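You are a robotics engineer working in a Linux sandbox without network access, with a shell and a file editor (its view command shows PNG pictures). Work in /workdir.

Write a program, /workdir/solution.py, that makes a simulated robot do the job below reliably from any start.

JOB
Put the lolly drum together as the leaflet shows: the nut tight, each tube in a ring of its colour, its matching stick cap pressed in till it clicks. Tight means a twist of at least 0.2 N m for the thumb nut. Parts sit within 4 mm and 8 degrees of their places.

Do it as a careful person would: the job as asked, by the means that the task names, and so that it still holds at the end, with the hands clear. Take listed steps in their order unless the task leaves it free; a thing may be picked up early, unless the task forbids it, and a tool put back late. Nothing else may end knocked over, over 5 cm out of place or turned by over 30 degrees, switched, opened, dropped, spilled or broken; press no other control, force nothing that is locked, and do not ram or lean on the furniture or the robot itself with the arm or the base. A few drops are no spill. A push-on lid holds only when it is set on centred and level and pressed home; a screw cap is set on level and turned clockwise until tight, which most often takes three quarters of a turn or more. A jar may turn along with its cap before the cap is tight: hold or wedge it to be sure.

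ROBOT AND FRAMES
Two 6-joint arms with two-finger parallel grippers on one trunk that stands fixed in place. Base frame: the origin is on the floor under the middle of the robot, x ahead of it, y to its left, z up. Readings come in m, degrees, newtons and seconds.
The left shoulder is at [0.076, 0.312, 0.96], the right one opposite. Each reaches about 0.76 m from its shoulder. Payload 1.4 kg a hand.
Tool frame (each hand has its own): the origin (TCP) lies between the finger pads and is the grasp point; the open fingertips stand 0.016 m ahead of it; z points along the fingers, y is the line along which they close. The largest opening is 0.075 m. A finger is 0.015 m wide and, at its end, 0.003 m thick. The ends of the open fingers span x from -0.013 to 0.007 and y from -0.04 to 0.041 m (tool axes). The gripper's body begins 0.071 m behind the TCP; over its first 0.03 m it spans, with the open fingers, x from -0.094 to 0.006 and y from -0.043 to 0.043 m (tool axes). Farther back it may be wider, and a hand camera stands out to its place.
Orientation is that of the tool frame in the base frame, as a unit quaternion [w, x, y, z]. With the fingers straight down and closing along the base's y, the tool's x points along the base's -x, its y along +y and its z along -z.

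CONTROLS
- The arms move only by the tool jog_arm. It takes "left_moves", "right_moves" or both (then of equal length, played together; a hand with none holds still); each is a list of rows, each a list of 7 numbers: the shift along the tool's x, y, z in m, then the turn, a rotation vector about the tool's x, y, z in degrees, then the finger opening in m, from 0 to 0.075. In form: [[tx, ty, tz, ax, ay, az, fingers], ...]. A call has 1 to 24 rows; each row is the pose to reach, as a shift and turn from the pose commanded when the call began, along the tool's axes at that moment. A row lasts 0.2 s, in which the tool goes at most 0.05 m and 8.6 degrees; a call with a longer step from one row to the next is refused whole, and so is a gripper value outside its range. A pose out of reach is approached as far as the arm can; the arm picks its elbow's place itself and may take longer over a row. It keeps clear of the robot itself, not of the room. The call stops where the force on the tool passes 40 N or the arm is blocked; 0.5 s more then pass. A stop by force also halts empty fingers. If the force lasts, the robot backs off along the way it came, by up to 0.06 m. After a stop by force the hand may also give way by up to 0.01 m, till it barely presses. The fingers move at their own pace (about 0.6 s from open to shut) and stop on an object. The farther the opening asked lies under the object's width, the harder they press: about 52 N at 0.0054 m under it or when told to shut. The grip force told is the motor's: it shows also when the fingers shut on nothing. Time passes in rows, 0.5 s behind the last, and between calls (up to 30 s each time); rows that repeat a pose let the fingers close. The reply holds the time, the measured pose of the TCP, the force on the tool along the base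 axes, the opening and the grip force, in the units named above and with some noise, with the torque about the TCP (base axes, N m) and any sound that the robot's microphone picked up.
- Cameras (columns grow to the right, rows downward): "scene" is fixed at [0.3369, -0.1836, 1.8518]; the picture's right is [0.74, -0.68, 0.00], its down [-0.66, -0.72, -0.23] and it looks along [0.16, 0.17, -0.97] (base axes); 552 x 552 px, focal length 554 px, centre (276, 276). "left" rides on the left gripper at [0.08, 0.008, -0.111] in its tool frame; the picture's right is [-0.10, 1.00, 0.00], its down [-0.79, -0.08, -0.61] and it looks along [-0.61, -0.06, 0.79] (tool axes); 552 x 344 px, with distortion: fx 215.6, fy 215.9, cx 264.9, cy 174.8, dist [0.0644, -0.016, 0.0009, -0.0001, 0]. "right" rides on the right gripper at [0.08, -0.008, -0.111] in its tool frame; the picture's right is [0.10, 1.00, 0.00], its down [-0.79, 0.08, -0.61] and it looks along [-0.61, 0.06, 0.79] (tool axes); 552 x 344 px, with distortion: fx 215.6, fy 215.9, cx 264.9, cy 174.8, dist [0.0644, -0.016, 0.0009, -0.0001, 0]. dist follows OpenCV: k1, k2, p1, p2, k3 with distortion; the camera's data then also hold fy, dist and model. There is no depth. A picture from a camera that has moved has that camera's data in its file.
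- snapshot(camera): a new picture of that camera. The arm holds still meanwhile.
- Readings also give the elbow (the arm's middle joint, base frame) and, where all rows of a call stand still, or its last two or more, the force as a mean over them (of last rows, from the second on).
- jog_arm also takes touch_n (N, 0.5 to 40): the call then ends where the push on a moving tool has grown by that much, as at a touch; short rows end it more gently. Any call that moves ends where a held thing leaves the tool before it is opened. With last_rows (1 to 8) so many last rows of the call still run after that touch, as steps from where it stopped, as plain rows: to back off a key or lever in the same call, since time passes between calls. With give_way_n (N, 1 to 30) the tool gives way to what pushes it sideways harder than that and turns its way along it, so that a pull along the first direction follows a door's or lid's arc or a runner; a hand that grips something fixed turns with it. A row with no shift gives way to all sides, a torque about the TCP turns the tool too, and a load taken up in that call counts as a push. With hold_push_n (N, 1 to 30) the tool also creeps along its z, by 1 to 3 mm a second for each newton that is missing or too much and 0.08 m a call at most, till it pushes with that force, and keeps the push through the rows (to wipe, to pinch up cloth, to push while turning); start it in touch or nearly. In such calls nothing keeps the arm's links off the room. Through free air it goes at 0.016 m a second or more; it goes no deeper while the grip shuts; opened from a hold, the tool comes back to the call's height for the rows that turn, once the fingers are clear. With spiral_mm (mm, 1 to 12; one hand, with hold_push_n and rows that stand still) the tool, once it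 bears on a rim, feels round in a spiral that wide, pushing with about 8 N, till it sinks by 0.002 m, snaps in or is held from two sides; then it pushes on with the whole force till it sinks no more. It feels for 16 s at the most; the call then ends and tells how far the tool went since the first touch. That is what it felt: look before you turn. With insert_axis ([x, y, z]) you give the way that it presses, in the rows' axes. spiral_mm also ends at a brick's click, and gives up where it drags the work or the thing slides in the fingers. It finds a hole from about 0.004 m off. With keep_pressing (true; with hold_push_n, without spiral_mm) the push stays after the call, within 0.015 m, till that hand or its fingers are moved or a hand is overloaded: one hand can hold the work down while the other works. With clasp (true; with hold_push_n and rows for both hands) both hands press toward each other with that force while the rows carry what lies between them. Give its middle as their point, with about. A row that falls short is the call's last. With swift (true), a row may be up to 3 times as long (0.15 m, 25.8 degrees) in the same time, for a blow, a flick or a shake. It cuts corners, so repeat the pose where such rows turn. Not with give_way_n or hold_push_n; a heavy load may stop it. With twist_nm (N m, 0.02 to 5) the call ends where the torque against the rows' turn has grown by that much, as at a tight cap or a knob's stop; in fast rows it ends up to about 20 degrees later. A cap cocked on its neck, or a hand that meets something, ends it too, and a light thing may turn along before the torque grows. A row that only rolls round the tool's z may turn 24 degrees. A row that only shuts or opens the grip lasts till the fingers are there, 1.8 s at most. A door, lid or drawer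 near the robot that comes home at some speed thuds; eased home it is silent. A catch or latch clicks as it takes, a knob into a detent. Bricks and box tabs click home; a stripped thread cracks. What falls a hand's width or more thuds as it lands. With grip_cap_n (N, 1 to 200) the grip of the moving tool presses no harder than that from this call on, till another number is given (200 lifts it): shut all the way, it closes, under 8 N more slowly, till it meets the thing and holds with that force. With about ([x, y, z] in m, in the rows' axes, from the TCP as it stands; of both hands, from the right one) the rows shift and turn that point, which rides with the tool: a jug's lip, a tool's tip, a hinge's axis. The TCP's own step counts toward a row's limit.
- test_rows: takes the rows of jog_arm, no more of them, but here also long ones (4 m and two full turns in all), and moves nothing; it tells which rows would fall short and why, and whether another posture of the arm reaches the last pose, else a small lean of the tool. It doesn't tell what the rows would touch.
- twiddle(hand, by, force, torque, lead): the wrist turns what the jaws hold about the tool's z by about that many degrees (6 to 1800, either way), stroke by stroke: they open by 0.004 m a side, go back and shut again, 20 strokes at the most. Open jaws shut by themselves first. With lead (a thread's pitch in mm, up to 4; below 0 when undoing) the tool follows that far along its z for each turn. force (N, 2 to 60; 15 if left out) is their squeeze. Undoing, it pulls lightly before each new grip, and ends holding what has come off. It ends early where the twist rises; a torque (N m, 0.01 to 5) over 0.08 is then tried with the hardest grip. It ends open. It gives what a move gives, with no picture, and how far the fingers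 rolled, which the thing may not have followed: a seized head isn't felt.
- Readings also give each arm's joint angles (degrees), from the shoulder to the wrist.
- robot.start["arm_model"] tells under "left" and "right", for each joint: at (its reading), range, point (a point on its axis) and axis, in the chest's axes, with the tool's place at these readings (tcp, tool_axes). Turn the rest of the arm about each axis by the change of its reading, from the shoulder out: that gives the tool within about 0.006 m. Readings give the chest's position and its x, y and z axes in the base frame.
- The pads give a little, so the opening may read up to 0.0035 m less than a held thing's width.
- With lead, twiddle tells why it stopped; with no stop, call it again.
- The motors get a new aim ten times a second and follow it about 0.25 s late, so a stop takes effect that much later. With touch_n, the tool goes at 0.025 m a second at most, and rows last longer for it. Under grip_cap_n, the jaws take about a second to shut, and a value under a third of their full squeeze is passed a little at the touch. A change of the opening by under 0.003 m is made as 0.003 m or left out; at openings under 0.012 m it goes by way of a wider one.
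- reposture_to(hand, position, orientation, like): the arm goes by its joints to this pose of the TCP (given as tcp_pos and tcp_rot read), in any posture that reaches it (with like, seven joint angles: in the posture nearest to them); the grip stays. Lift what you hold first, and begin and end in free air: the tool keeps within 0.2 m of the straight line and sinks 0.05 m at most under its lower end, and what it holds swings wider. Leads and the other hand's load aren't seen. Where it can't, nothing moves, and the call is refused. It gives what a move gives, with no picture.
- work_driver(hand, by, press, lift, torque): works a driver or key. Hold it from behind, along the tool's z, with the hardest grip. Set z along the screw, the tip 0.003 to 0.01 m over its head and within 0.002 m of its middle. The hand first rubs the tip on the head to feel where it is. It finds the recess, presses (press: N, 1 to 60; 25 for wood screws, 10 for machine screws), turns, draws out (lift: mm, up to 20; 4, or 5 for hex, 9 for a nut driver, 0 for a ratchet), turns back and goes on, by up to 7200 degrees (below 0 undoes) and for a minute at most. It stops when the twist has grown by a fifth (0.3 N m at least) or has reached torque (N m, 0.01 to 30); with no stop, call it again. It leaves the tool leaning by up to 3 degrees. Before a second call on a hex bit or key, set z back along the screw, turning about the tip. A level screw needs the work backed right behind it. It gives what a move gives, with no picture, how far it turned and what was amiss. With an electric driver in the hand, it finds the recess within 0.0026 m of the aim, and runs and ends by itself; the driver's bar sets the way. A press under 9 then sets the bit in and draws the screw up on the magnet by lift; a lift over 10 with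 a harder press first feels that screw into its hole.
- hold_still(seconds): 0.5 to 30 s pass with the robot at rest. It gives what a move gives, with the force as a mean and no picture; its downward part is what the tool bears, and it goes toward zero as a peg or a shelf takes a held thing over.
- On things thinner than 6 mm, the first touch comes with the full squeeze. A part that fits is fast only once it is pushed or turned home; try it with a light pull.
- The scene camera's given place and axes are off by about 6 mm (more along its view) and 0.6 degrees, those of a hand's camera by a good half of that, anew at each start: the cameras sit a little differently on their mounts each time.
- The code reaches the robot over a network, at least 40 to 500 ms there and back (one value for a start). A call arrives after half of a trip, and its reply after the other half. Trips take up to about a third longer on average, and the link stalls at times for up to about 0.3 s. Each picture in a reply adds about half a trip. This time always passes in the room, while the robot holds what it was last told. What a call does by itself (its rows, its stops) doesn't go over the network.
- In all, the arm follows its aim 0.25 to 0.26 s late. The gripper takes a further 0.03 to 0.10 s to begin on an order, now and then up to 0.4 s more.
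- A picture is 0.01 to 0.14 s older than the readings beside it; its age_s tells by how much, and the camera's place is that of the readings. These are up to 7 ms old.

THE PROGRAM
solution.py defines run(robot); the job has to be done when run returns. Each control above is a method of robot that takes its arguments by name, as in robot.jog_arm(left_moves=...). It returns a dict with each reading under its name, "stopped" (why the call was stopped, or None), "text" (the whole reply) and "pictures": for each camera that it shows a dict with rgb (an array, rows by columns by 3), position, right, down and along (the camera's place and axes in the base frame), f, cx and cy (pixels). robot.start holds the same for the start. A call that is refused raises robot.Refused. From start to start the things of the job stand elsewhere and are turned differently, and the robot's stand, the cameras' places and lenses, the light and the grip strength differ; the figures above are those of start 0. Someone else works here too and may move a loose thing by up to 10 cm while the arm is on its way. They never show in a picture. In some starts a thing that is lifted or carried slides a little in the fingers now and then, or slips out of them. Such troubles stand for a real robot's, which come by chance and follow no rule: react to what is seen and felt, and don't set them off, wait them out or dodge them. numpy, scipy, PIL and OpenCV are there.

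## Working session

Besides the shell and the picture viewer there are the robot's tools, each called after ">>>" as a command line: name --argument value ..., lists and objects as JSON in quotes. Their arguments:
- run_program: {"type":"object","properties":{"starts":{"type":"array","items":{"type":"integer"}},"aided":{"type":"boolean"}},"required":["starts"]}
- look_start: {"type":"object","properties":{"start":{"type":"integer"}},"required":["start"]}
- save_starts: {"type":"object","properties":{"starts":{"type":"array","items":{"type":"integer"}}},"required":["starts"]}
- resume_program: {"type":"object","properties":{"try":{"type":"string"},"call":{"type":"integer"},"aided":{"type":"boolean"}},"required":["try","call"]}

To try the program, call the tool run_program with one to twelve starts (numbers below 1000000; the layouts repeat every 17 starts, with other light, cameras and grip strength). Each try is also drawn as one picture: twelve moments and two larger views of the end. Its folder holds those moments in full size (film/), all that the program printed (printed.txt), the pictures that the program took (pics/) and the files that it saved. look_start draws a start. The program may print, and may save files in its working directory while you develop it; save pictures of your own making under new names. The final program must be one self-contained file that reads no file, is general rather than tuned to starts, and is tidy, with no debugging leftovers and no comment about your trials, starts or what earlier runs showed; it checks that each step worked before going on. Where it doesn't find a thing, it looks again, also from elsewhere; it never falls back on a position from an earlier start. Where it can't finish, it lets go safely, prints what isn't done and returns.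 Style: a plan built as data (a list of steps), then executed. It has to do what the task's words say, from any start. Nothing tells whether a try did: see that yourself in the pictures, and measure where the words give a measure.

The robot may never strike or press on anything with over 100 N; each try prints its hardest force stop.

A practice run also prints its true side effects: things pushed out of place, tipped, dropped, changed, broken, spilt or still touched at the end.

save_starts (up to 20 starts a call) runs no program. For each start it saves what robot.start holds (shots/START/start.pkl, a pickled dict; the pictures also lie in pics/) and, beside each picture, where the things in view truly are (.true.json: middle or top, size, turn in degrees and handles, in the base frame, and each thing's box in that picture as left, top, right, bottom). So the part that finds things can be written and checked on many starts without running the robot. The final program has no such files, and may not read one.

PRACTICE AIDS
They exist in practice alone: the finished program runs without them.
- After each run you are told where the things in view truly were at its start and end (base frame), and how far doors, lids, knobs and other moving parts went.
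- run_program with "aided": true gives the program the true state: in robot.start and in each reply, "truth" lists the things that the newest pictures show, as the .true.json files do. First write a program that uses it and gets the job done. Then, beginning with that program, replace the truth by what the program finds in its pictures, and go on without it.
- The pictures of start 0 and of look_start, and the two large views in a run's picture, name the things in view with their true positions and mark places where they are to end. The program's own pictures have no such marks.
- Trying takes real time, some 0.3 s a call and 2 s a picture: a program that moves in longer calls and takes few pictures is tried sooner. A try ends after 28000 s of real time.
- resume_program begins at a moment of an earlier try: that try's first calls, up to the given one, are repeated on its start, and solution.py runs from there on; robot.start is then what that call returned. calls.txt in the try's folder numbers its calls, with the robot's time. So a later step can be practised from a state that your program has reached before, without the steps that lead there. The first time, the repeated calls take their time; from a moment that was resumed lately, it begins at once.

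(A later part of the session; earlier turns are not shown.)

```bash
cd /workdir && cat build.sh && wc -l dev/*.py && cat dev/x_exp.py && cat dev/z_dev.py && ls
```

```text
#!/bin/bash
# usage: build.sh [experiment file]   (dev build)
cd /workdir; cat dev/a_geo.py dev/b_vis.py <(echo;echo) dev/b_fit.py <(echo;echo) dev/b_parts.py <(echo;echo) dev/c_arm.py dev/z_dev.py ${1:-dev/x_exp.py} dev/d_job.py > solution.py; python3 -c "import ast;ast.parse(open('/workdir/solution.py').read())"; python3 tmp/lint.py
    63 dev/a_geo.py
   187 dev/b_fit.py
   100 dev/b_parts.py
    70 dev/b_vis.py
    32 dev/base0.py
   305 dev/c_arm.py
   710 dev/d_job.py
    50 dev/dbg.py
    21 dev/e1.py
    61 dev/e10.py
    15 dev/e11.py
     5 dev/e12.py
    22 dev/e2.py
    25 dev/e3.py
    33 dev/e4.py
    25 dev/e5.py
    20 dev/e6.py
    66 dev/e7.py
    46 dev/e8.py
    36 dev/e9.py
   224 dev/old_job.py
   240 dev/vis.py
     8 dev/x_exp.py
    69 dev/z_dev.py
  2433 total
NOSCENE = False
HOW = ['pinch', 'flange', 'repinch']
SEED = 0
def trick(job, arm, name): pass
def dev_start(job):
    global SEED
    SEED = int(abs(job.left.p[1]) * 1e4) % 3
    return job, 0
import pickle as _pk
np.set_printoptions(precision=1, suppress=True, linewidth=220)
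_N = [0, 0, 0]
_PICS = []
def mm(v): return (np.asarray(v) * 1e3).round(1)
def note(*a):
    with open('log.txt', 'a') as f: print('[%d %ds]' % (_N[0], _N[2]), *a, file=f)
class Spy:
    def __init__(s, robot): s.r = robot; s.start = robot.start; s.Refused = robot.Refused; s.truth = robot.start.get('truth')
    def __getattr__(s, name):
        def call(**kw):
            _N[0] += 1; r = getattr(s.r, name)(**kw)
            _N[2] = r.get('t', _N[2])
            if r.get('truth'): s.truth = r['truth']
            if r.get('stopped'): note('STOP', r['stopped'])
            extra = {k: v for k, v in r.items() if not k.startswith(('left', 'right', 'chest', 'pictures', 'text', 'truth', 'stopped')) and k != 't' and v and 'stops so far' not in k and 'joints allow' not in k}
            if extra: note('EXTRA', extra)
            if name == 'snapshot': _PICS.append(r['pictures'][kw['camera']])
            return r
        return call
    def true(s, name):
        return [(t['centre'], t['yaw'], t['tilt']) for t in s.truth or [] if name in t['name']]
    def near(s, body):
        if not s.truth: return ''
        name = {'dark': 'nut'}.get(body.pieces[0][5], body.pieces[0][5] + (' lolly tube' if body.pieces[0][2] > .016 else ' stick'))
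        L = s.true(name)
        if not L: return ''
        c, _, tilt = min(L, key=lambda t: flat(np.array(t[0]) - body.p)); P = s.true('plate')
        if not P: return ('T', mm(c).tolist(), tilt)
        d = np.array(c) - P[0][0]
        if name != 'nut': d = min((d - rot_z(P[0][1]) @ r for r, _ in RINGS), key=flat)
        return 'T %s tilt %s' % (mm(d), tilt)
_fit = fit
def fit(view, body, others=(), **kw):
    out = _fit(view, body, others, **kw)
    _N[1] += 1
    _pk.dump(dict(pic=_PICS[-1], p=view.p.copy(), R=view.R.copy(), hidden=view.hidden > 0.5, body=(body.pieces, body.p.copy(), body.R.copy()), out=(out.p.copy(), out.R.copy()),
                  others=[(o.pieces, o.p.copy(), o.R.copy()) for o in others], kw=kw), open('fit_%03d_%03d.pkl' % (_N[1], _N[0]), 'wb'))
    note('fit', _N[1], body.pieces[0][5], len(body.pieces), 'seen', out.seen, 'sup %.2f' % out.support, 'moved', mm(out.p - body.p), 'turn', np.degrees(rotvec(out.R @ body.R.T)))
    return out

def save_state(job, tag):
    arms = (job.left, job.right); robot = job.robot
    job.robot = job.left.robot = job.right.robot = None
    keep = [a.reply for a in arms]
    for a in arms: a.reply = {k: v for k, v in a.reply.items() if k not in ('pictures', 'truth')}
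    def pack(o):
        if isinstance(o, Body): return ('B', o.pieces, o.p, o.R)
        if isinstance(o, Arm): return ('A', o.side, pack(o.__dict__))
        if isinstance(o, dict): return {k: pack(v) for k, v in o.items()}
        if isinstance(o, list): return [pack(v) for v in o]
        return o
    _pk.dump((pack(job.__dict__), list(_N)), open('state_%s.pkl' % tag, 'wb'))
    job.robot = job.left.robot = job.right.robot = robot
    note('STATE', tag)
def load_state(robot, path):
    def un(o):
        if isinstance(o, tuple) and o and isinstance(o[0], str) and o[0] == 'B': return Body(*o[1:])
        if isinstance(o, tuple) and o and isinstance(o[0], str) and o[0] == 'A':
            a = Arm.__new__(Arm); a.weight = 0.0; a.__dict__.update(un(o[2])); a.robot = robot; return a
        if isinstance(o, dict): return {k: un(v) for k, v in o.items()}
        if isinstance(o, list): return [un(v) for v in o]
        return o
    d, n = _pk.load(open(path, 'rb')); _N[:] = n
    job = Job.__new__(Job); job.__dict__.update(un(d)); job.robot = robot
    return job
def _where():
    import sys, traceback
    return '>'.join(f.name for f in traceback.extract_tb(sys.exc_info()[2])[1:])
build.sh
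dev
old
pics
runs
shots
solution.py
start0
tmp
```

```bash
cd /workdir && cat dev/d_job.py | head -520
```

```text
# ---------------------------------------------------------------- the job

CLEAR = 0.96
HALF_TURN = np.arange(-180, 0, 3.0)
WIDE = dict(slide=60, reaches=(10, 8, 6, 4, 2.5, 2))
UPRIGHT = (0.3, 0.3, 0.01)
TUBE_SEAT = PLATE_TOP - COLLAR
MOUTH = TUBE_SEAT + TUBE_LENGTH
CAP_SEAT = MOUTH - 0.0515
STUD_TIP = (STUD_TOP - RIM) * UP
TIGHT = 0.42

# Where a part is set down anew after it has caught, in units of the step.
DITHER = [np.zeros(3), np.zeros(3)] + [level(135 * k) * (1 + k // 4 * 0.6) for k in range(16)]

# The two kinds of part that stand in racks.
KINDS = {
    'tubes': dict(make=tube, slots=TUBE_SLOTS, sunk=0.034, length=TUBE_LENGTH, seat=TUBE_SEAT,
                  tips=(0.004, 0, COLLAR + 0.0025), width=0.032, opening=0.052,
                  mark=TUBE_MARK, mark_height=0.1, half=(0.0975, 0.065), block=0.0423, hole=0.0137),
    'caps': dict(make=cap, slots=CAP_SLOTS, sunk=0.045, length=CAP_LENGTH, seat=CAP_SEAT,
                 tips=(0, 0, FLANGE + 0.003), width=0.011, opening=0.036,
                 mark=CAP_MARK, mark_height=0.067, half=(0.08, 0.052), block=0.056, hole=0.0036)}


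class Job:
    """What is known of the things on the table, and the steps of the work."""

    def __init__(self, robot):
        self.robot = robot
        self.left, self.right = Arm(robot, 'left'), Arm(robot, 'right')
        self.things = {}
        self.stock = {}
        self.filled = {'tubes': [], 'caps': []}
        self.taken = None
        self.clicked = 0
        self.done = set()
        self.aside = 0.0

    # What stands where.

    def rack(self, name, but=None):
        """The parts that stand in a rack and its empty holes, as one body."""
        kind, rack, pieces = KINDS[name], self.things[name], []
        for k, slot in enumerate(kind['slots']):
            if k not in self.stock[name]:
                pieces.append((*slot[:2], kind['hole'], kind['block'] - SKIN, kind['block'], 'bore'))
            elif k != but:
                pieces += kind['make'](self.stock[name][k], slot, kind['sunk'])
        return Body(pieces, rack.p, rack.R)

    def seated(self, name, ring):
        """A tube or cap as it sits in its ring."""
        (spot, colour), kind = RINGS[ring], KINDS[name]
        return Body(kind['make'](colour, sunk=COLLAR - SKIN), self.things['plate'].at(spot + kind['seat'] * UP))

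    def assembly(self, but=None):
        """The plate with all that is mounted on it, as one body."""
        pieces = PLATE + [(0, 0, 0.015, HUB_TOP, HUB_TOP + NUT_HEIGHT + 0.005, 'blind')] * ('nut' in self.done)
        for name, kind in KINDS.items():
            for ring in self.filled[name]:
                if (name, ring) != but:
                    pieces = pieces + kind['make'](RINGS[ring][1], RINGS[ring][0] + kind['seat'] * UP, COLLAR - SKIN)
        return Body(pieces, self.things['plate'].p, self.things['plate'].R)

    def posts(self):
        """Upright cylinders (x, y, radius, top) round the things on the table."""
        drum = self.things['plate' if 'plate' in self.done else 'drum'].p
        found = [(*drum[:2], DRUM_RADIUS, TABLE + RIM + PLATE_TOP), (*drum[:2], 0.019, TABLE + 0.137)]
        for name, kind in KINDS.items():
            for k, slot in enumerate(kind['slots']):
                spot = self.things[name].at(slot)
                found.append((*spot[:2], 0.04, TABLE + kind['block']))
                if k in self.stock[name]:
                    found.append((*spot[:2], 0.017, TABLE + slot[2] + kind['length']))
            for ring in self.filled[name]:
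                spot = self.things['plate'].at(RINGS[ring][0])
                found.append((*spot[:2], 0.017, TABLE + RIM + kind['seat'] + kind['length']))
        return np.array(found)

    def choose(self, arm, spot, opening, tilts, also=lambda heading, tilt: True):
        """The heading and tilt with which a hand best works at a spot: steep, roomy and within reach."""
        ahead, posts, options = bearing(spot - arm.base), self.posts(), []
        posts = posts[np.hypot(*(posts[:, :2] - spot[:2]).T) > 0.01]
        for tilt in tilts:
            for turn in np.arange(-90, 91, 7.5):
                R = attitude(ahead + turn, tilt)
                if arm.reaches(spot, R, stretch=0.5):
                    strained = not (arm.reaches(spot + 0.04 * UP, R) and also(ahead + turn, tilt))
                    lack = max(0.015 - clearance(spot, R, opening, posts), 0.0)
                    options.append((tilt + 0.1 * abs(turn - self.aside) + 1500 * lack + 60 * strained, ahead + turn, tilt, lack))
        if not options:
            raise Trouble(f'the {arm.side} arm cannot reach')
        note('choose', arm.side, mm(spot), np.round(min(options)[:3]), 'lack', mm(min(options)[3]), 'ahead', round(ahead))  #DEV
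        return min(options)[1:3]

    # Looking.

    def other(self, arm):
        return self.left if arm is self.right else self.right

    @staticmethod
    def park(arm):
        """Take a hand out of the way; one that holds a part stays over the table."""
        spot = np.array([0.24, 0.52 * arm.sign, 0.99] if arm.load is None else [0.45, 0.44 * arm.sign, 0.99])
        if flat(arm.p - spot) > 0.03:
            arm.travel(spot, attitude(30 * arm.sign, 0 if arm.load is None else arm.slant()), 0.99)

    def outlooks(self):
        """Pictures of the whole table: from the scene camera, then from the free hands."""
        self.park(self.left)
        self.park(self.right)
        for _ in range(2):
            if not NOSCENE:  #DEV
                yield View(self.robot.snapshot(camera='scene')['pictures']['scene'])
        for arm in (self.left, self.right):
            if arm.load is None:
                arm.grip = WIDEST
                arm.travel(np.array([0.4, 0.14 * arm.sign, 1.03]), attitude(0, 8), 1.03)
                view = arm.view()
                self.park(arm)
                yield view

    def survey(self):
        """Find all things on the table, looking again and from elsewhere for those that do not show."""
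        outlooks, views, taken = self.outlooks(), [], []

        def pictures():
            yield from views
            for view in outlooks:
                views.append(view)
                yield view

        def find(name, pieces, pattern, height, least, radius, yaws=(0.0,), zone=WHOLE_TABLE, plausible=lambda view, body: True):
            for view in pictures():
                p, yaw, score = search(view, pattern, height, [(spot, r + radius) for spot, r in taken], yaws, zone)
                note('survey', name, mm(p), round(yaw), round(score, 2))  #DEV
                if score > least and plausible(view, Body(pieces, p, rot_z(yaw))):
                    taken.append((p, radius))
                    self.things[name] = Body(pieces, p, rot_z(yaw))
                    return view
            raise Trouble(f'the {name} cannot be found')

        if 'plate' in self.done:
            find('plate', PLATE, marks(RINGS, RING_MARK), RIM + PLATE_TOP, 0.25, 0.09, self.things['plate'].yaw + 90 + HALF_TURN)
            self.things['plate'].p += RIM * UP
        else:
            find('drum', DRUM, DRUM_MARKS, RIM, 0.6, 0.09)
            if self.left.load is None:
                find('plate', PLATE, marks(RINGS, RING_MARK), PLATE_TOP, 0.4, 0.09, HALF_TURN)
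        for name, kind in KINDS.items():
            slots, mark, height = kind['slots'], kind['mark'], kind['mark_height']

            def colours(view, rack):
                return [colour_at(view, rack.at((*slot[:2], height)), mark[0][0]) for slot in slots]

            if name not in self.stock:
                view = find(name, [], marks([(slot, 'painted') for slot in slots], mark), height, 0.2, 0.055, HALF_TURN,
                            plausible=lambda view, rack: sorted(colours(view, rack)) == sorted(2 * COLOURS))
                self.stock[name] = dict(enumerate(colours(view, self.things[name])))
            elif len(self.stock[name]) > (0 if abs(self.aside) > 30 else 2):
                # One or two parts are easily mistaken from afar, and do not show how their rack is turned.
                rack, spots = self.things[name], [(slots[k], colour) for k, colour in self.stock[name].items()]
                with suppress(Trouble):
                    find(name, [], marks(spots, mark), height, 0.2, 0.055, rack.yaw + np.arange(-45, 46, 3.0) * (len(spots) > 2),
                         rack.p[:2, None] + (-0.13, 0.13))
        if 'nut' not in self.done and self.left.load is None:
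            find('nut', NUT, NUT_MARKS, NUT_HEIGHT, 0.6, 0.012)

    def watch(self, arm, spot):
        """Set a free hand's camera where it sees a spot from its own side of the table."""
        heading = bearing(spot - arm.base) - arm.sign * (30 + self.aside / 2)
        poses = [(np.array([*(spot - back * level(heading))[:2], TABLE + 0.225]), attitude(heading, tilt))
                 for tilt in (35, 27, 19) for back in (0.15, 0.18, 0.21)]
        p, R = next((pose for pose in poses if arm.reaches(*pose)), poses[0])
        arm.grip = WIDEST
        if flat(arm.p - p) > 0.03:
            arm.travel(p, R, CLEAR)
        return arm.view()

    def plate_in(self, view, slide, others=()):
        """The plate on the drum, as a picture shows it."""
        guesses = [self.assembly().turned(rot_z(turn)) for turn in (0, -16, 16, -32, -48, -64)]
        plate = locate(view, guesses, others, 0.55, slide=slide, reaches=(8, 6, 4, 2.5, 2))
        return Body(PLATE, plate.p, plate.R)

    def sight_plate(self, arm, slide=20):
        """Find the plate on the drum; gives the picture."""
        view = arm.view()
        self.things['plate'] = self.plate_in(view, slide, [] if arm.load is None else [arm.placed(arm.load)])
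        arm.level_by(view, self.things['plate'])
        return view

    def overlook(self, arm, ring):
        """Bring a free hand over a ring and find the plate; gives the picture."""
        self.park(self.other(arm))
        spot = self.things['plate'].at(RINGS[ring][0] + 0.095 * UP)
        heading, tilt = self.choose(arm, spot, WIDEST, range(20, 56, 4))
        arm.travel(spot - 0.01 * level(heading), attitude(heading, tilt), CLEAR)
        return self.sight_plate(arm, 60)

    def sight_seated(self, view, name, ring, least=0.4):
        """Find a tube or cap in its ring."""
        return locate(view, [self.seated(name, ring)], [self.assembly((name, ring))], least, 8, shift=(0.001, 0.002, 0.005), turn=UPRIGHT)

    def sight_both(self, arm, slide=12):
        """Find the plate and the held part in one picture; gives the picture and the part."""
        view = self.sight_plate(arm, slide)
        held = arm.placed(arm.load)
        options = dict(slide=10, shift=(0.0004, 0.002, 0.006), turn=(1.5, 1.5, 0.01), pivot=(arm.p - held.p) @ held.R[:, 2])
        try:
            found = locate(view, [held], [self.assembly()], 0.35, **options)
        except Trouble:
            if held.pieces is not NUT:
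                raise
            # Gripped at a slant, the nut hides between the fingers; it is then taken to sit as it was gripped.
            return view, held
        note('in hand', mm(arm.local(found.p) - arm.load.p), round(found.tilt, 1))  #DEV
        return view, found

    def sight_from_side(self, arm, held):
        """Have the other hand see how a part lies that has slid: its lean toward its own hand's camera hardly shows there."""
        mine, view = self.things['plate'], self.watch(self.other(arm), held.p)
        theirs = self.plate_in(view, 60, [held])
        view.p, view.R = mine.at((view.p - theirs.p) @ theirs.R), mine.R @ theirs.R.T @ view.R
        pivot = (arm.p - held.p) @ held.R[:, 2]
        found = [fit(view, held.turned(rot(np.radians(turn) * arm.R[:, 1]), pivot), [self.assembly()], slide=16,
                     shift=(0.001, 0.008, 0.005), turn=(8, 0.5, 0.01), pivot=pivot) for turn in (0, -8, 8, -16, 16)]
        best = max(found, key=lambda body: body.support)
        note('from side', mm(best.p - held.p), round(best.tilt, 1), round(best.support, 2), self.robot.near(best))  #DEV
        self.park(self.other(arm))
        return best if best.support > 0.4 else held

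    # Handling.

    @staticmethod
    def grasp(arm, body, grip, R, width, others=(), **options):
        """From just above a thing, come down on it by sight and shut the fingers with the TCP at grip."""
        arm.move(body.p + grip + 0.022 * UP, R, pace=0.02)
        view = arm.view()
        body = locate(view, [body], others, 0.45, slide=12, **options)
        if 'turn' not in options:
            arm.level_by(view, body)
        arm.reach(body.p + grip, R, pace=0.008, across=0.0015, height=0.0015)
        arm.fingers(0.0)
        note('shut', mm(arm.p - body.p - grip), arm.opening, arm.force)  #DEV
        if abs(arm.opening - width) > 0.004:
            raise Trouble('the fingers did not close on the part')
        arm.hold(body.moved(-arm.R[:, 1] * arm.local(body.p + grip)[1]))
        arm.source = arm.p.copy(), arm.R

    @staticmethod
    def lift(arm, height):
        if not arm.move(arm.p + height * UP, pace=0.012):
            raise Trouble('the part does not come up')

    @staticmethod
    def let_go(arm, opening, rise=0.05):
        arm.load = None
        arm.carry(0.0)
        arm.relax()
        arm.fingers(opening)
        arm.move(arm.p + rise * UP, pace=0.02)

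    def hover(self, arm, held, spot, lead, across, via=()):
        """Take the held part upright to where its axis, at the height of lead, will sink onto a spot of the plate."""
        point, goal = arm.local(held.at(lead * UP)), self.things['plate'].at(spot)
        R = between(held.R[:, 2], UP) @ arm.R
        arm.reach(goal - 0.005 * arm.sinking(point), R, point, [(goal + rise * UP - R @ point, R) for rise in via],
                  0.02 if via else 0.01, across=across, height=0.002)

    def approach(self, arm, spot, opening, height):
        """Bring the foot of the held part by sight to just over a spot of the plate; the hand is to end at a height over the plate."""
        self.park(self.other(arm))
        R = attitude(*self.choose(arm, self.things['plate'].at((*spot[:2], height)), opening, [arm.slant()]))
        arm.travel(self.things['plate'].at(spot + 0.04 * UP) + 0.035 * R[:, 0] * (1, 1, 0) - R @ arm.load.p, R, CLEAR)
        held = self.sight_both(arm, 60)[1]
        if held.pieces is not NUT and (self.aside or np.linalg.norm(arm.local(held.p) - arm.load.p) > 0.005):
            held = self.sight_from_side(arm, held)
            arm.hold(held)
        self.hover(arm, held, spot, 0.0, 0.002, [0.035])

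    def line_up(self, arm, spot, lead, leeway):
        """Look and correct till the held part hovers true; gives the picture and the part as last seen."""
        for nudges in range(5):
            view, held = self.sight_both(arm)
            point = arm.local(held.at(lead * UP))
            off = arm.at(point) - self.things['plate'].at(spot)
            note('off', mm(off), mm(off + off[2] * arm.sinking(point))[:2], self.robot.near(held))  #DEV
            if np.linalg.norm(arm.local(held.p) - arm.load.p) > 0.008:
                raise Trouble('the part has slid in the fingers')
            if nudges == 4 or flat(off + off[2] * arm.sinking(point)) < leeway and 0.001 < off[2] < 0.012:
                return view, held
            self.hover(arm, held, spot, lead, 0.7 * leeway)

    def insert(self, arm, spot, depth, leeway):
        """Lower the held part till its foot is by depth past a spot of the plate; gives the picture and the part as last seen."""
        for shift in DITHER[:8]:
            _, held = self.line_up(arm, spot + (0.0004 + leeway) * shift, 0.0, leeway)
            arm.lower(held.p[2] - self.things['plate'].at(spot)[2] + depth + 0.004, arm.local(held.p))
            view, held = self.sight_both(arm)
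            off, ray = held.p - self.things['plate'].at(spot), held.p - view.p
            note('landed', mm(off), self.robot.near(held))  #DEV
            if off[2] < -depth / 2 and flat(off) < 0.003 + 2 * leeway:
                return view, held
            # The part rests on a rim, so its height is known, and with that its distance from the camera.
            arm.load = arm.load.moved(np.clip(-off[2] / ray[2] * ray * (1, 1, 0), -0.001, 0.001) @ arm.R)
            arm.move(arm.p + (0.005 - off[2]) * UP, pace=0.005, free=False)
        raise Trouble('the part does not go in')

    # The plate.

    def watch_drum(self):
        """Find the drum and its yaw with the right camera, which then stays beside it."""
        view = self.watch(self.right, self.things['drum'].p)
        drum = locate(view, [self.things['drum']], least=0.35, turn=(5, 5, 0.01), **WIDE)
        drum = fit(view, drum, turn=(5, 5, 0.01))
        self.right.level_by(view, drum)
        drum.R = rot_z(label_yaw(view, drum))
        self.things['drum'] = drum
        return drum

    def take_plate(self):
        arm, plate, drum = self.left, self.things['plate'], self.watch_drum()
        grip, turn = (HUB_TOP - 0.004) * UP, wrap(drum.yaw - plate.yaw, 180)
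        heading, tilt = self.choose(arm, plate.p + grip, 0.06, range(24, 56, 2),
                                    also=lambda h, t: arm.reaches(drum.p + grip + (STUD_TOP + 0.02) * UP, attitude(h + turn, t)))
        R, arm.grip = attitude(heading, tilt), WIDEST
        arm.travel(plate.p + grip + 0.065 * UP - 0.02 * level(heading), R, CLEAR)
        view = arm.view()
        plate = locate(view, [plate.turned(rot_z(turn)) for turn in (0, -12, 12)], least=0.6, **WIDE)
        arm.level_by(view, plate)
        arm.grip = 0.06
        self.grasp(arm, plate, grip, R, 0.038)
        arm.carry(3.0)
        self.lift(arm, 0.03)

    def fit_plate(self):
        """Lower the plate over the stud and onto the key, led by the other hand's camera."""
        arm = self.left
        if 'plate' in self.done:
            return
        if arm.load is None:
            self.take_plate()
        drum, held = self.watch_drum(), arm.load
        R = rot_z(wrap(drum.yaw - arm.placed(held).yaw, 180)) @ between(arm.placed(held).R[:, 2], UP) @ arm.R
        arm.travel(drum.at((0, 0, STUD_TOP + 0.025)) - R @ held.p, R, TABLE + STUD_TOP + 0.055)
        seen, slide, catches, nudges = arm.placed(held), 40, 0, 0
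        for _ in range(40):
            view = self.right.view()
            seen = locate(view, [seen.turned(rot_z(turn)) for turn in (0, -10, 10, -20, 20)], least=0.5, slide=slide, reaches=(8, 6, 4, 2.5, 2))
            off = seen.p - drum.at((0, 0, RIM))
            if off[2] < 0.004 and flat(off) < 0.005:
                note('plate off', mm(off), 'seated')  #DEV
                break
            if off[2] > 0.04:
                locate(view, [drum], [seen], 0.3, shift=(0.001, 0.001, 0.001), turn=UPRIGHT)
            # On its way down the plate meets the stud's tip, then the mouth of its own bore meets it, then the key.
            meets, below, leeway = next(stage for stage in ((0.0417, 0.031, 0.0015), (0.0257, 0.015, 0.0007), (0.012, -0.004, 0.004))
                                        if off[2] > stage[1] + 0.004 or stage[1] < 0)
            keyed, sinking = below < 0, arm.sinking(held.p)
            miss = off - (0 if keyed else 0.001) * DITHER[catches] - meets * UP
            twist = rot_z(seen.yaw + wrap(drum.yaw - seen.yaw, 180) + 3 * keyed * DITHER[catches][0]) @ seen.R.T
            note('plate off', mm(off), mm(miss + miss[2] * sinking)[:2], np.degrees(rotvec(twist)), catches)  #DEV
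            before, slide = arm.placed(held), 12
            aligned = flat(miss + miss[2] * sinking) < leeway and np.linalg.norm(rotvec(twist)) < np.radians(2.5)
            if nudges < 3 and not (aligned and 0.0015 < miss[2] < 0.009):
                arm.reach(before.p - miss - 0.004 * sinking, twist @ arm.R, held.p, pace=0.01,
                          across=0.7 * leeway, height=0.002, tries=2 if keyed else 6)
                nudges += 1
            else:
                passed = arm.lower(off[2] - below + 0.002, held.p) > off[2] - below - 0.004
                catches, nudges = 0 if passed else min(catches + 1, len(DITHER) - 1), 0
            after = arm.placed(held)
            seen = Body(PLATE, seen.p + after.p - before.p, after.R @ before.R.T @ seen.R)
        else:
            raise Trouble('the plate does not go down over the post')
        self.things['plate'] = Body(PLATE, arm.placed(held).p, rot_z(seen.yaw))
        self.let_go(arm, 0.06)
        off = locate(self.right.view(), [seen], slide=6).p - drum.at((0, 0, RIM))
        note('plate sits', mm(off))  #DEV
        if np.linalg.norm(off) > 0.005:
            raise Trouble('the plate has not stayed on the drum')
        self.done.add('plate')
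        self.park(self.right)

    # The nut.

    def berth(self):
        """Where the drum is best worked on: near both arms, and reached without touching a rack."""
        start = self.things['plate'].p
        ends = np.array([(x, y, start[2]) for x in np.arange(0.47, 0.6, 0.005) for y in np.arange(-0.06, 0.16, 0.005)])
        paths = start + np.linspace(0.3, 1, 9)[:, None, None] * (ends - start)
        cost = np.max([np.hypot(*(ends - arm.base)[:, :2].T) for arm in (self.left, self.right)], 0)
        for name, kind in KINDS.items():
            outside = np.maximum(np.abs((paths - self.things[name].p) @ self.things[name].R)[..., :2] - kind['half'], 0)
            cost += 6 * np.maximum(DRUM_RADIUS + 0.02 - np.linalg.norm(outside, axis=2).min(0), 0)
        return ends[cost.argmin()]

    def take_nut(self):
        arm, nut = self.left, self.things['nut']
        if arm.load is not None or 'nut' in self.done:
            return
        stud = self.berth() + STUD_TIP + 0.02 * level(0)
        heading, tilt = self.choose(arm, nut.p + 0.018 * UP, 0.05, range(10, 56, 2),
                                    also=lambda h, t: arm.reaches(stud + 0.05 * UP, attitude(bearing(stud - arm.base), t)))
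        R, grip, arm.grip = attitude(heading, tilt), (tip_depth(tilt) + 0.004) * UP - 0.003 * level(heading), 0.05
        arm.travel(nut.p + grip + 0.065 * UP - 0.02 * level(heading), R, CLEAR)
        nut = locate(arm.view(), [nut], least=0.45, turn=UPRIGHT, **WIDE)
        self.grasp(arm, nut, grip, R, 0.029, turn=UPRIGHT)
        self.lift(arm, 0.02)

    def pull_drum(self, slack=0.02):
        """Drag the drum by the hub to its berth, with a free hand."""
        arm, plate = self.right if self.right.load is None else self.left, self.things['plate']
        self.take_nut()
        self.done.add('pulled')
        if flat(self.berth() - plate.p) < slack:
            return
        self.park(self.other(arm))
        heading, tilt = self.choose(arm, plate.at(0.03 * UP), 0.06, range(16, 56, 2))
        R, arm.grip = attitude(heading, tilt), 0.06
        arm.travel(plate.at(0.09 * UP) - 0.02 * level(heading), R, CLEAR)
        self.sight_plate(arm, 60)
        plate = self.things['plate']
        shift = self.berth() - plate.p
        arm.reach(plate.at((PLATE_TOP + tip_depth(tilt) + 0.006) * UP), R, via=[(plate.at(0.07 * UP), R)], pace=0.01, across=0.002)
        arm.fingers(0.0)
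        note('hub', arm.opening)  #DEV
        if abs(arm.opening - 0.038) > 0.004:
            raise Trouble('the fingers did not close on the hub')
        start, goal = arm.p.copy(), arm.p + shift * (1 + 0.01 / flat(shift))
        for force in (10.0, 13.0, 16.0, 20.0):
            way = (goal - arm.p) * (1, 1, 0)
            if way @ shift < 0.012 * flat(shift):
                break
            arm.move(goal, R, pace=0.012, free=False, pull=force * way / flat(way))
            note('pulled', mm(arm.p - goal), arm.force, np.degrees(rotvec(arm.R @ R.T)))  #DEV
        self.things['plate'] = plate.moved((arm.p - start) * (1, 1, 0))
        self.let_go(arm, 0.06, 0.06)
        self.sight_plate(arm, 40)
        if flat(self.things['plate'].p - plate.p - shift) > 0.04:
            raise Trouble('the drum did not come along')

    def start_nut(self):
        arm = self.left
        if 'nut' in self.done:
            return
        self.take_nut()
        self.approach(arm, STUD_TIP, 0.05, STUD_TIP[2] + 0.02)
        self.insert(arm, STUD_TIP, 0.007, 0.0007)
        self.done.add('nut')
        self.let_go(arm, 0.05, 0.02)
        self.nut_gap(20)

    def sweep(self, spot):
        """The tilt and the headings, clockwise, of a long stroke round a spot."""
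        arm, options = self.left, []
        ahead = bearing(spot - arm.base)
        for tilt in range(8, 50, 2):
            ends = []
            for way in (1, -1):
                turn = 0
                while turn < 80 and all(arm.reaches(spot + rise * UP, attitude(ahead + way * (turn + 5), tilt)) for rise in (0, 0.015)):
                    turn += 5
                ends.append(ahead + way * turn)
            options.append((ends[0] - ends[1] - 1.5 * tilt, tilt, *ends))
        note('sweep', np.round(max(options)))  #DEV
        _, tilt, first, last = max(options)
        if first - last < 50:
            raise Trouble('the nut is too far off to be turned')
        return tilt, first, last

    def nut_gap(self, slide):
        """How far the nut stands above the hub."""
        view = self.sight_plate(self.left, slide)
        hub = self.things['plate'].at(HUB_TOP * UP)
        nut = locate(view, [Body(NUT, hub + 0.003 * UP)], least=0.3, shift=(0.0005, 0.0005, 0.004), turn=UPRIGHT)
        note('nut gap', mm(nut.p - hub), round(self.things['plate'].yaw, 1), self.robot.true('nut'), self.robot.true('lolly drum'))  #DEV
        return nut.p[2] - hub[2]

    def tighten_nut(self):
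        """Turn the nut stroke by stroke till it sits on the hub and resists the wrist."""
        arm = self.left
        tilt, first, last = self.sweep(self.things['plate'].at((HUB_TOP + 0.022) * UP))
        arm.grip = 0.05
        arm.travel(self.things['plate'].at((HUB_TOP + 0.055) * UP), attitude(first, tilt), CLEAR if self.aside else 0.9)
        gap, headings = self.nut_gap(60), np.linspace(first, last, 11)
        knurl = attitude(0, tilt).T @ np.array([0.003, 0, -0.008])
        for stroke in range(40):
            spot = self.things['plate'].at((HUB_TOP + max(gap, 0.0) + tip_depth(tilt) - 0.004) * UP)
            poses = [(spot - attitude(h, tilt) @ knurl, attitude(h, tilt)) for h in headings]
            arm.reach(spot, poses[0][1], knurl, pace=0.015, across=0.002, height=0.0015)
            arm.fingers(0.0)
            if abs(arm.opening - 0.029) > 0.004:
                raise Trouble('the fingers did not close on the nut')
            o = arm.opening  #DEV
            span = 10 if gap > 0.001 else 2
            for k in range(1, 11, span):
                arm.move(*poses[k + span - 1], via=poses[k:k + span - 1], pace=0.04, free=False)
                note('stroke', stroke, o, mm(arm.at(knurl) - spot), np.degrees(rotvec(arm.R @ poses[k + span - 1][1].T)), arm.force, arm.torque * 100)  #DEV
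                twist = arm.torque[2]
                if twist > TIGHT or arm.opening < 0.02:
                    break
            arm.relax()
            arm.fingers(0.05)
            back = [pose for pose, h in zip(poses, headings) if wrap(h - bearing(-arm.R[:, 0])) > 5][::-1] or poses[:1]
            arm.move(*back[-1], via=back[:-1], pace=0.04)
            gap = self.nut_gap(15)
            if twist > TIGHT and gap < 0.002:
                break
        else:
            raise Trouble('the nut does not get tight')
        arm.move(arm.p + 0.04 * UP)

    # Tubes and caps.

    @staticmethod
    def grip_on(name, heading, tilt):
        """Where the TCP lies from the foot of a tube or cap that it holds."""
```

```bash
cd /workdir && sed -n '520,720p' dev/d_job.py
```

```text
        """Where the TCP lies from the foot of a tube or cap that it holds."""
        return rot_z(heading) @ KINDS[name]['tips'] - attitude(heading, tilt) @ TIP

    def fetch(self, arm, name, ring):
        """Take a part of the ring's colour from its rack, held so that it can go to its seat."""
        kind, rack, colour = KINDS[name], self.rack(name), RINGS[ring][1]
        slot = min((k for k, paint in self.stock[name].items() if paint == colour), key=lambda k: flat(rack.at(kind['slots'][k]) - arm.base))
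        top, goal = (p + self.grip_on(name, 0, 30)[2] * UP for p in (rack.at(kind['slots'][slot]), self.seated(name, ring).p))
        ahead = bearing(top - arm.base)
        _, tilt = self.choose(arm, goal, kind['opening'], range(14, 56, 2), also=lambda h, t: (
            arm.reaches(goal + 0.085 * UP, attitude(h, t)) and arm.reaches(top + 0.07 * UP, attitude(ahead, t))))
        heading, _ = self.choose(arm, top, kind['opening'], [tilt])
        R, arm.grip = attitude(heading, tilt), kind['opening']
        self.park(self.other(arm))
        arm.travel(top + 0.06 * UP - 0.01 * level(heading), R, CLEAR)
        view = arm.view()
        many = name == 'tubes' or len(self.stock[name]) > 3
        self.things[name] = rack = locate(view, [rack], least=0.45, turn=(5, 5, 10) if many else (0.3, 0.3, 2), **WIDE)
        if many:
            arm.level_by(view, rack)
        part = Body(kind['make'](colour, sunk=kind['sunk']), rack.at(kind['slots'][slot]))
        self.grasp(arm, part, self.grip_on(name, heading, tilt), R, kind['width'], [self.rack(name, slot)],
                   shift=(0.001, 0.004, 0.003), turn=UPRIGHT)
        arm.load.pieces, self.taken = kind['make'](colour), (name, slot, ring)
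        del self.stock[name][slot]
        self.lift(arm, kind['sunk'] + 0.015)
        trick(self, arm, name)  #DEV

    def bring(self, arm, name, height):
        """Carry a part to a height over the farthest ring that lacks one; gives the ring."""
        kind = KINDS[name]
        if arm.load is None:
            rings = [k for k in range(6) if k not in self.filled[name]]
            self.fetch(arm, name, max(rings, key=lambda k: flat(self.seated(name, k).p - arm.base)))
        ring = self.taken[2]
        self.approach(arm, RINGS[ring][0] + height * UP, kind['opening'], kind['seat'] + self.grip_on(name, 0, 30)[2])
        return ring

    def check_seat(self, view, name, ring):
        off = self.sight_seated(view, name, ring).p - self.seated(name, ring).p
        note(name[:-1] + ' sits', mm(off), self.robot.near(self.seated(name, ring)))  #DEV
        if np.linalg.norm(off) > 0.0035:
            raise Trouble('the part does not sit in its place')

    def set_tube(self, count):
        arm = self.right
        if len(self.filled['tubes']) < count:
            ring = self.bring(arm, 'tubes', PLATE_TOP)
            foot = arm.local(self.insert(arm, RINGS[ring][0] + PLATE_TOP * UP, 0.012, 0.0025)[1].p)
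            seat = self.seated('tubes', ring).p
            arm.move(seat + 0.001 * UP - arm.R @ foot, pace=0.015, free=False)
            note('down', mm(arm.at(foot) - seat), arm.force)  #DEV
            self.filled['tubes'].append(ring)
            self.let_go(arm, KINDS['tubes']['opening'])
            view = self.sight_plate(arm)
        else:
            view = self.overlook(arm, self.filled['tubes'][-1])
        self.check_seat(view, 'tubes', self.filled['tubes'][-1])

    def regrip_cap(self, ring):
        """Take hold of a cap that stands loose in its tube, and raise its plug out of the mouth."""
        arm, kind = self.left, KINDS['caps']
        arm.grip = kind['opening']
        part = self.sight_seated(self.overlook(arm, ring), 'caps', ring)
        heading, tilt = self.choose(arm, part.p + self.grip_on('caps', 0, 30)[2] * UP, kind['opening'], range(14, 56, 2))
        self.grasp(arm, part, self.grip_on('caps', heading, tilt), attitude(heading, tilt), kind['width'],
                   [self.assembly(('caps', ring))], shift=(0.001, 0.004, 0.003), turn=UPRIGHT)
        arm.load.pieces = kind['make'](RINGS[ring][1])
        self.filled['caps'].remove(ring)
        self.lift(arm, 0.012)

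    def set_cap(self, count):
        """Feed a cap's stick and plug into its tube, and press it till it clicks."""
        arm = self.left
        if self.clicked == count:
            return self.check_seat(self.overlook(arm, self.filled['caps'][-1]), 'caps', self.filled['caps'][-1])
        arm.heard = ''
        if len(self.filled['caps']) < count:
            ring = self.bring(arm, 'caps', MOUTH)
            view, held = self.insert(arm, RINGS[ring][0] + MOUTH * UP, 0.008, 0.003)
        else:
            ring = self.filled['caps'][-1]
            self.regrip_cap(ring)
            view, held = self.sight_both(arm)
        mouth = fit(view, self.seated('tubes', ring), [held, self.assembly(('tubes', ring))], shift=(0.001, 0.001, 0.0003), turn=UPRIGHT)
        mouth = mouth.at(TUBE_LENGTH * UP) - self.things['plate'].p
        mouth = np.array([*(mouth @ self.things['plate'].R)[:2], MOUTH])
        note('mouth', mm(mouth - RINGS[ring][0]))  #DEV
        self.hover(arm, held, mouth, PLUG, 0.001)
        plug = arm.local(self.line_up(arm, mouth, PLUG, 0.0012)[1].at(PLUG * UP))
        arm.lower(arm.at(plug)[2] - self.things['plate'].at(mouth)[2] + 0.006, plug)
        self.filled['caps'].append(ring)
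        arm.load = None
        how = HOW[(count + SEED) % len(HOW)]  #DEV
        note('how', how)  #DEV
        if how != 'pinch':  #DEV
            arm.fingers(0.016)
            if how == 'repinch': arm.relax(); arm.fingers(0.0)  #DEV
            else: arm.lower(arm.at(TIP)[2] - self.seated('caps', ring).at(FLANGE * UP)[2], TIP)
        for force in (6, 8, 10, 12, 14, 16, 19, 22, 25, 28):
            arm.bear(-force * UP, point=TIP)
            note('pressed', force, mm(arm.at(TIP) - self.seated('caps', ring).at(FLANGE * UP)), arm.force)  #DEV
            if 'snap' in arm.heard:
                self.clicked = count
                break
        self.let_go(arm, KINDS['caps']['opening'], 0.04)
        if self.clicked < count:
            raise Trouble('the cap has not clicked')
        self.check_seat(self.sight_plate(arm), 'caps', ring)

    # Mishaps.

    def free_hands(self):
        """Open the hands that are shut without carrying anything."""
        reply = self.robot.hold_still(seconds=0.5)
        for arm in (self.left, self.right):
            arm.read(reply)
            if arm.load is not None and arm.opening < 0.005 or arm.load is None and arm.grip < 0.02:
                self.let_go(arm, min(arm.opening + 0.02, WIDEST), 0.04)

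    def recover(self):
        """Look over the table anew and find out what has become of a part that slipped."""
        self.free_hands()
        self.survey()
        if 'pulled' in self.done:
            self.pull_drum(0.04)
        if self.taken is not None:
            name, slot, ring = self.taken
            arm = self.right if name == 'tubes' else self.left
            if arm.load is None and len(self.stock[name]) + len(self.filled[name]) < 6:
                view = self.overlook(arm, ring)
                try:
                    self.sight_seated(view, name, ring, 0.6)
                    self.filled[name].append(ring)
                except Trouble:
                    self.stock[name][slot] = RINGS[ring][1]

    def finish(self):
        """Put back what is still held, and take the hands clear."""
        with suppress(Trouble, self.robot.Refused):
            self.free_hands()
        for arm in (self.left, self.right):
            with suppress(Trouble, self.robot.Refused):
                if arm.load is not None:
                    p, R = arm.source
                    arm.travel(p + 0.06 * UP, R, CLEAR)
                    arm.settle(p + 0.06 * UP)
                    arm.move(p, R, pace=0.008, free=False)
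                    self.let_go(arm, min(arm.opening + 0.02, WIDEST))
            with suppress(Trouble, self.robot.Refused):
                self.park(arm)


# ---------------------------------------------------------------- the plan

PLAN = [('find the things on the table', Job.survey),
        ('put the plate on the post', Job.fit_plate),
        ('pick up the nut', Job.take_nut),
        ('draw the drum within reach of both hands', Job.pull_drum),
        ('set the nut on the stud', Job.start_nut),
        ('tighten the nut', Job.tighten_nut),
        *[(f'put tube {count} in a ring of its colour', Job.set_tube, count) for count in range(1, 7)],
        *[(f'press stick cap {count} into a tube of its colour', Job.set_cap, count) for count in range(1, 7)]]

# A step is tried once for each of these angles (degrees), by which the hands come from another side.
ATTEMPTS = (0.0, 20.0, -20.0, 35.0, -35.0)


def run(robot):
    robot = Spy(robot)  #DEV
    job = Job(robot)
    job, first = dev_start(job)  #DEV
    for number, (title, step, *details) in enumerate(PLAN):
        if number < first: continue  #DEV
        for job.aside in ATTEMPTS:
            note('=====', number, step.__name__, job.aside)  #DEV
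            try:
                if job.aside:
                    job.recover()
                step(job, *details)
                break
            except (Trouble, robot.Refused, ValueError) as trouble:
                note('TROUBLE', trouble, '@', _where()); robot.snapshot(camera='scene')  #DEV
                print(f'Trying to {title}: {trouble}.')
        else:
            job.finish()
            print('Not done: ' + '; '.join(title for title, *_ in PLAN[number:]) + '.')
            return
        save_state(job, str(number))  #DEV
    job.finish()
    print('The lolly drum is put together.')
```

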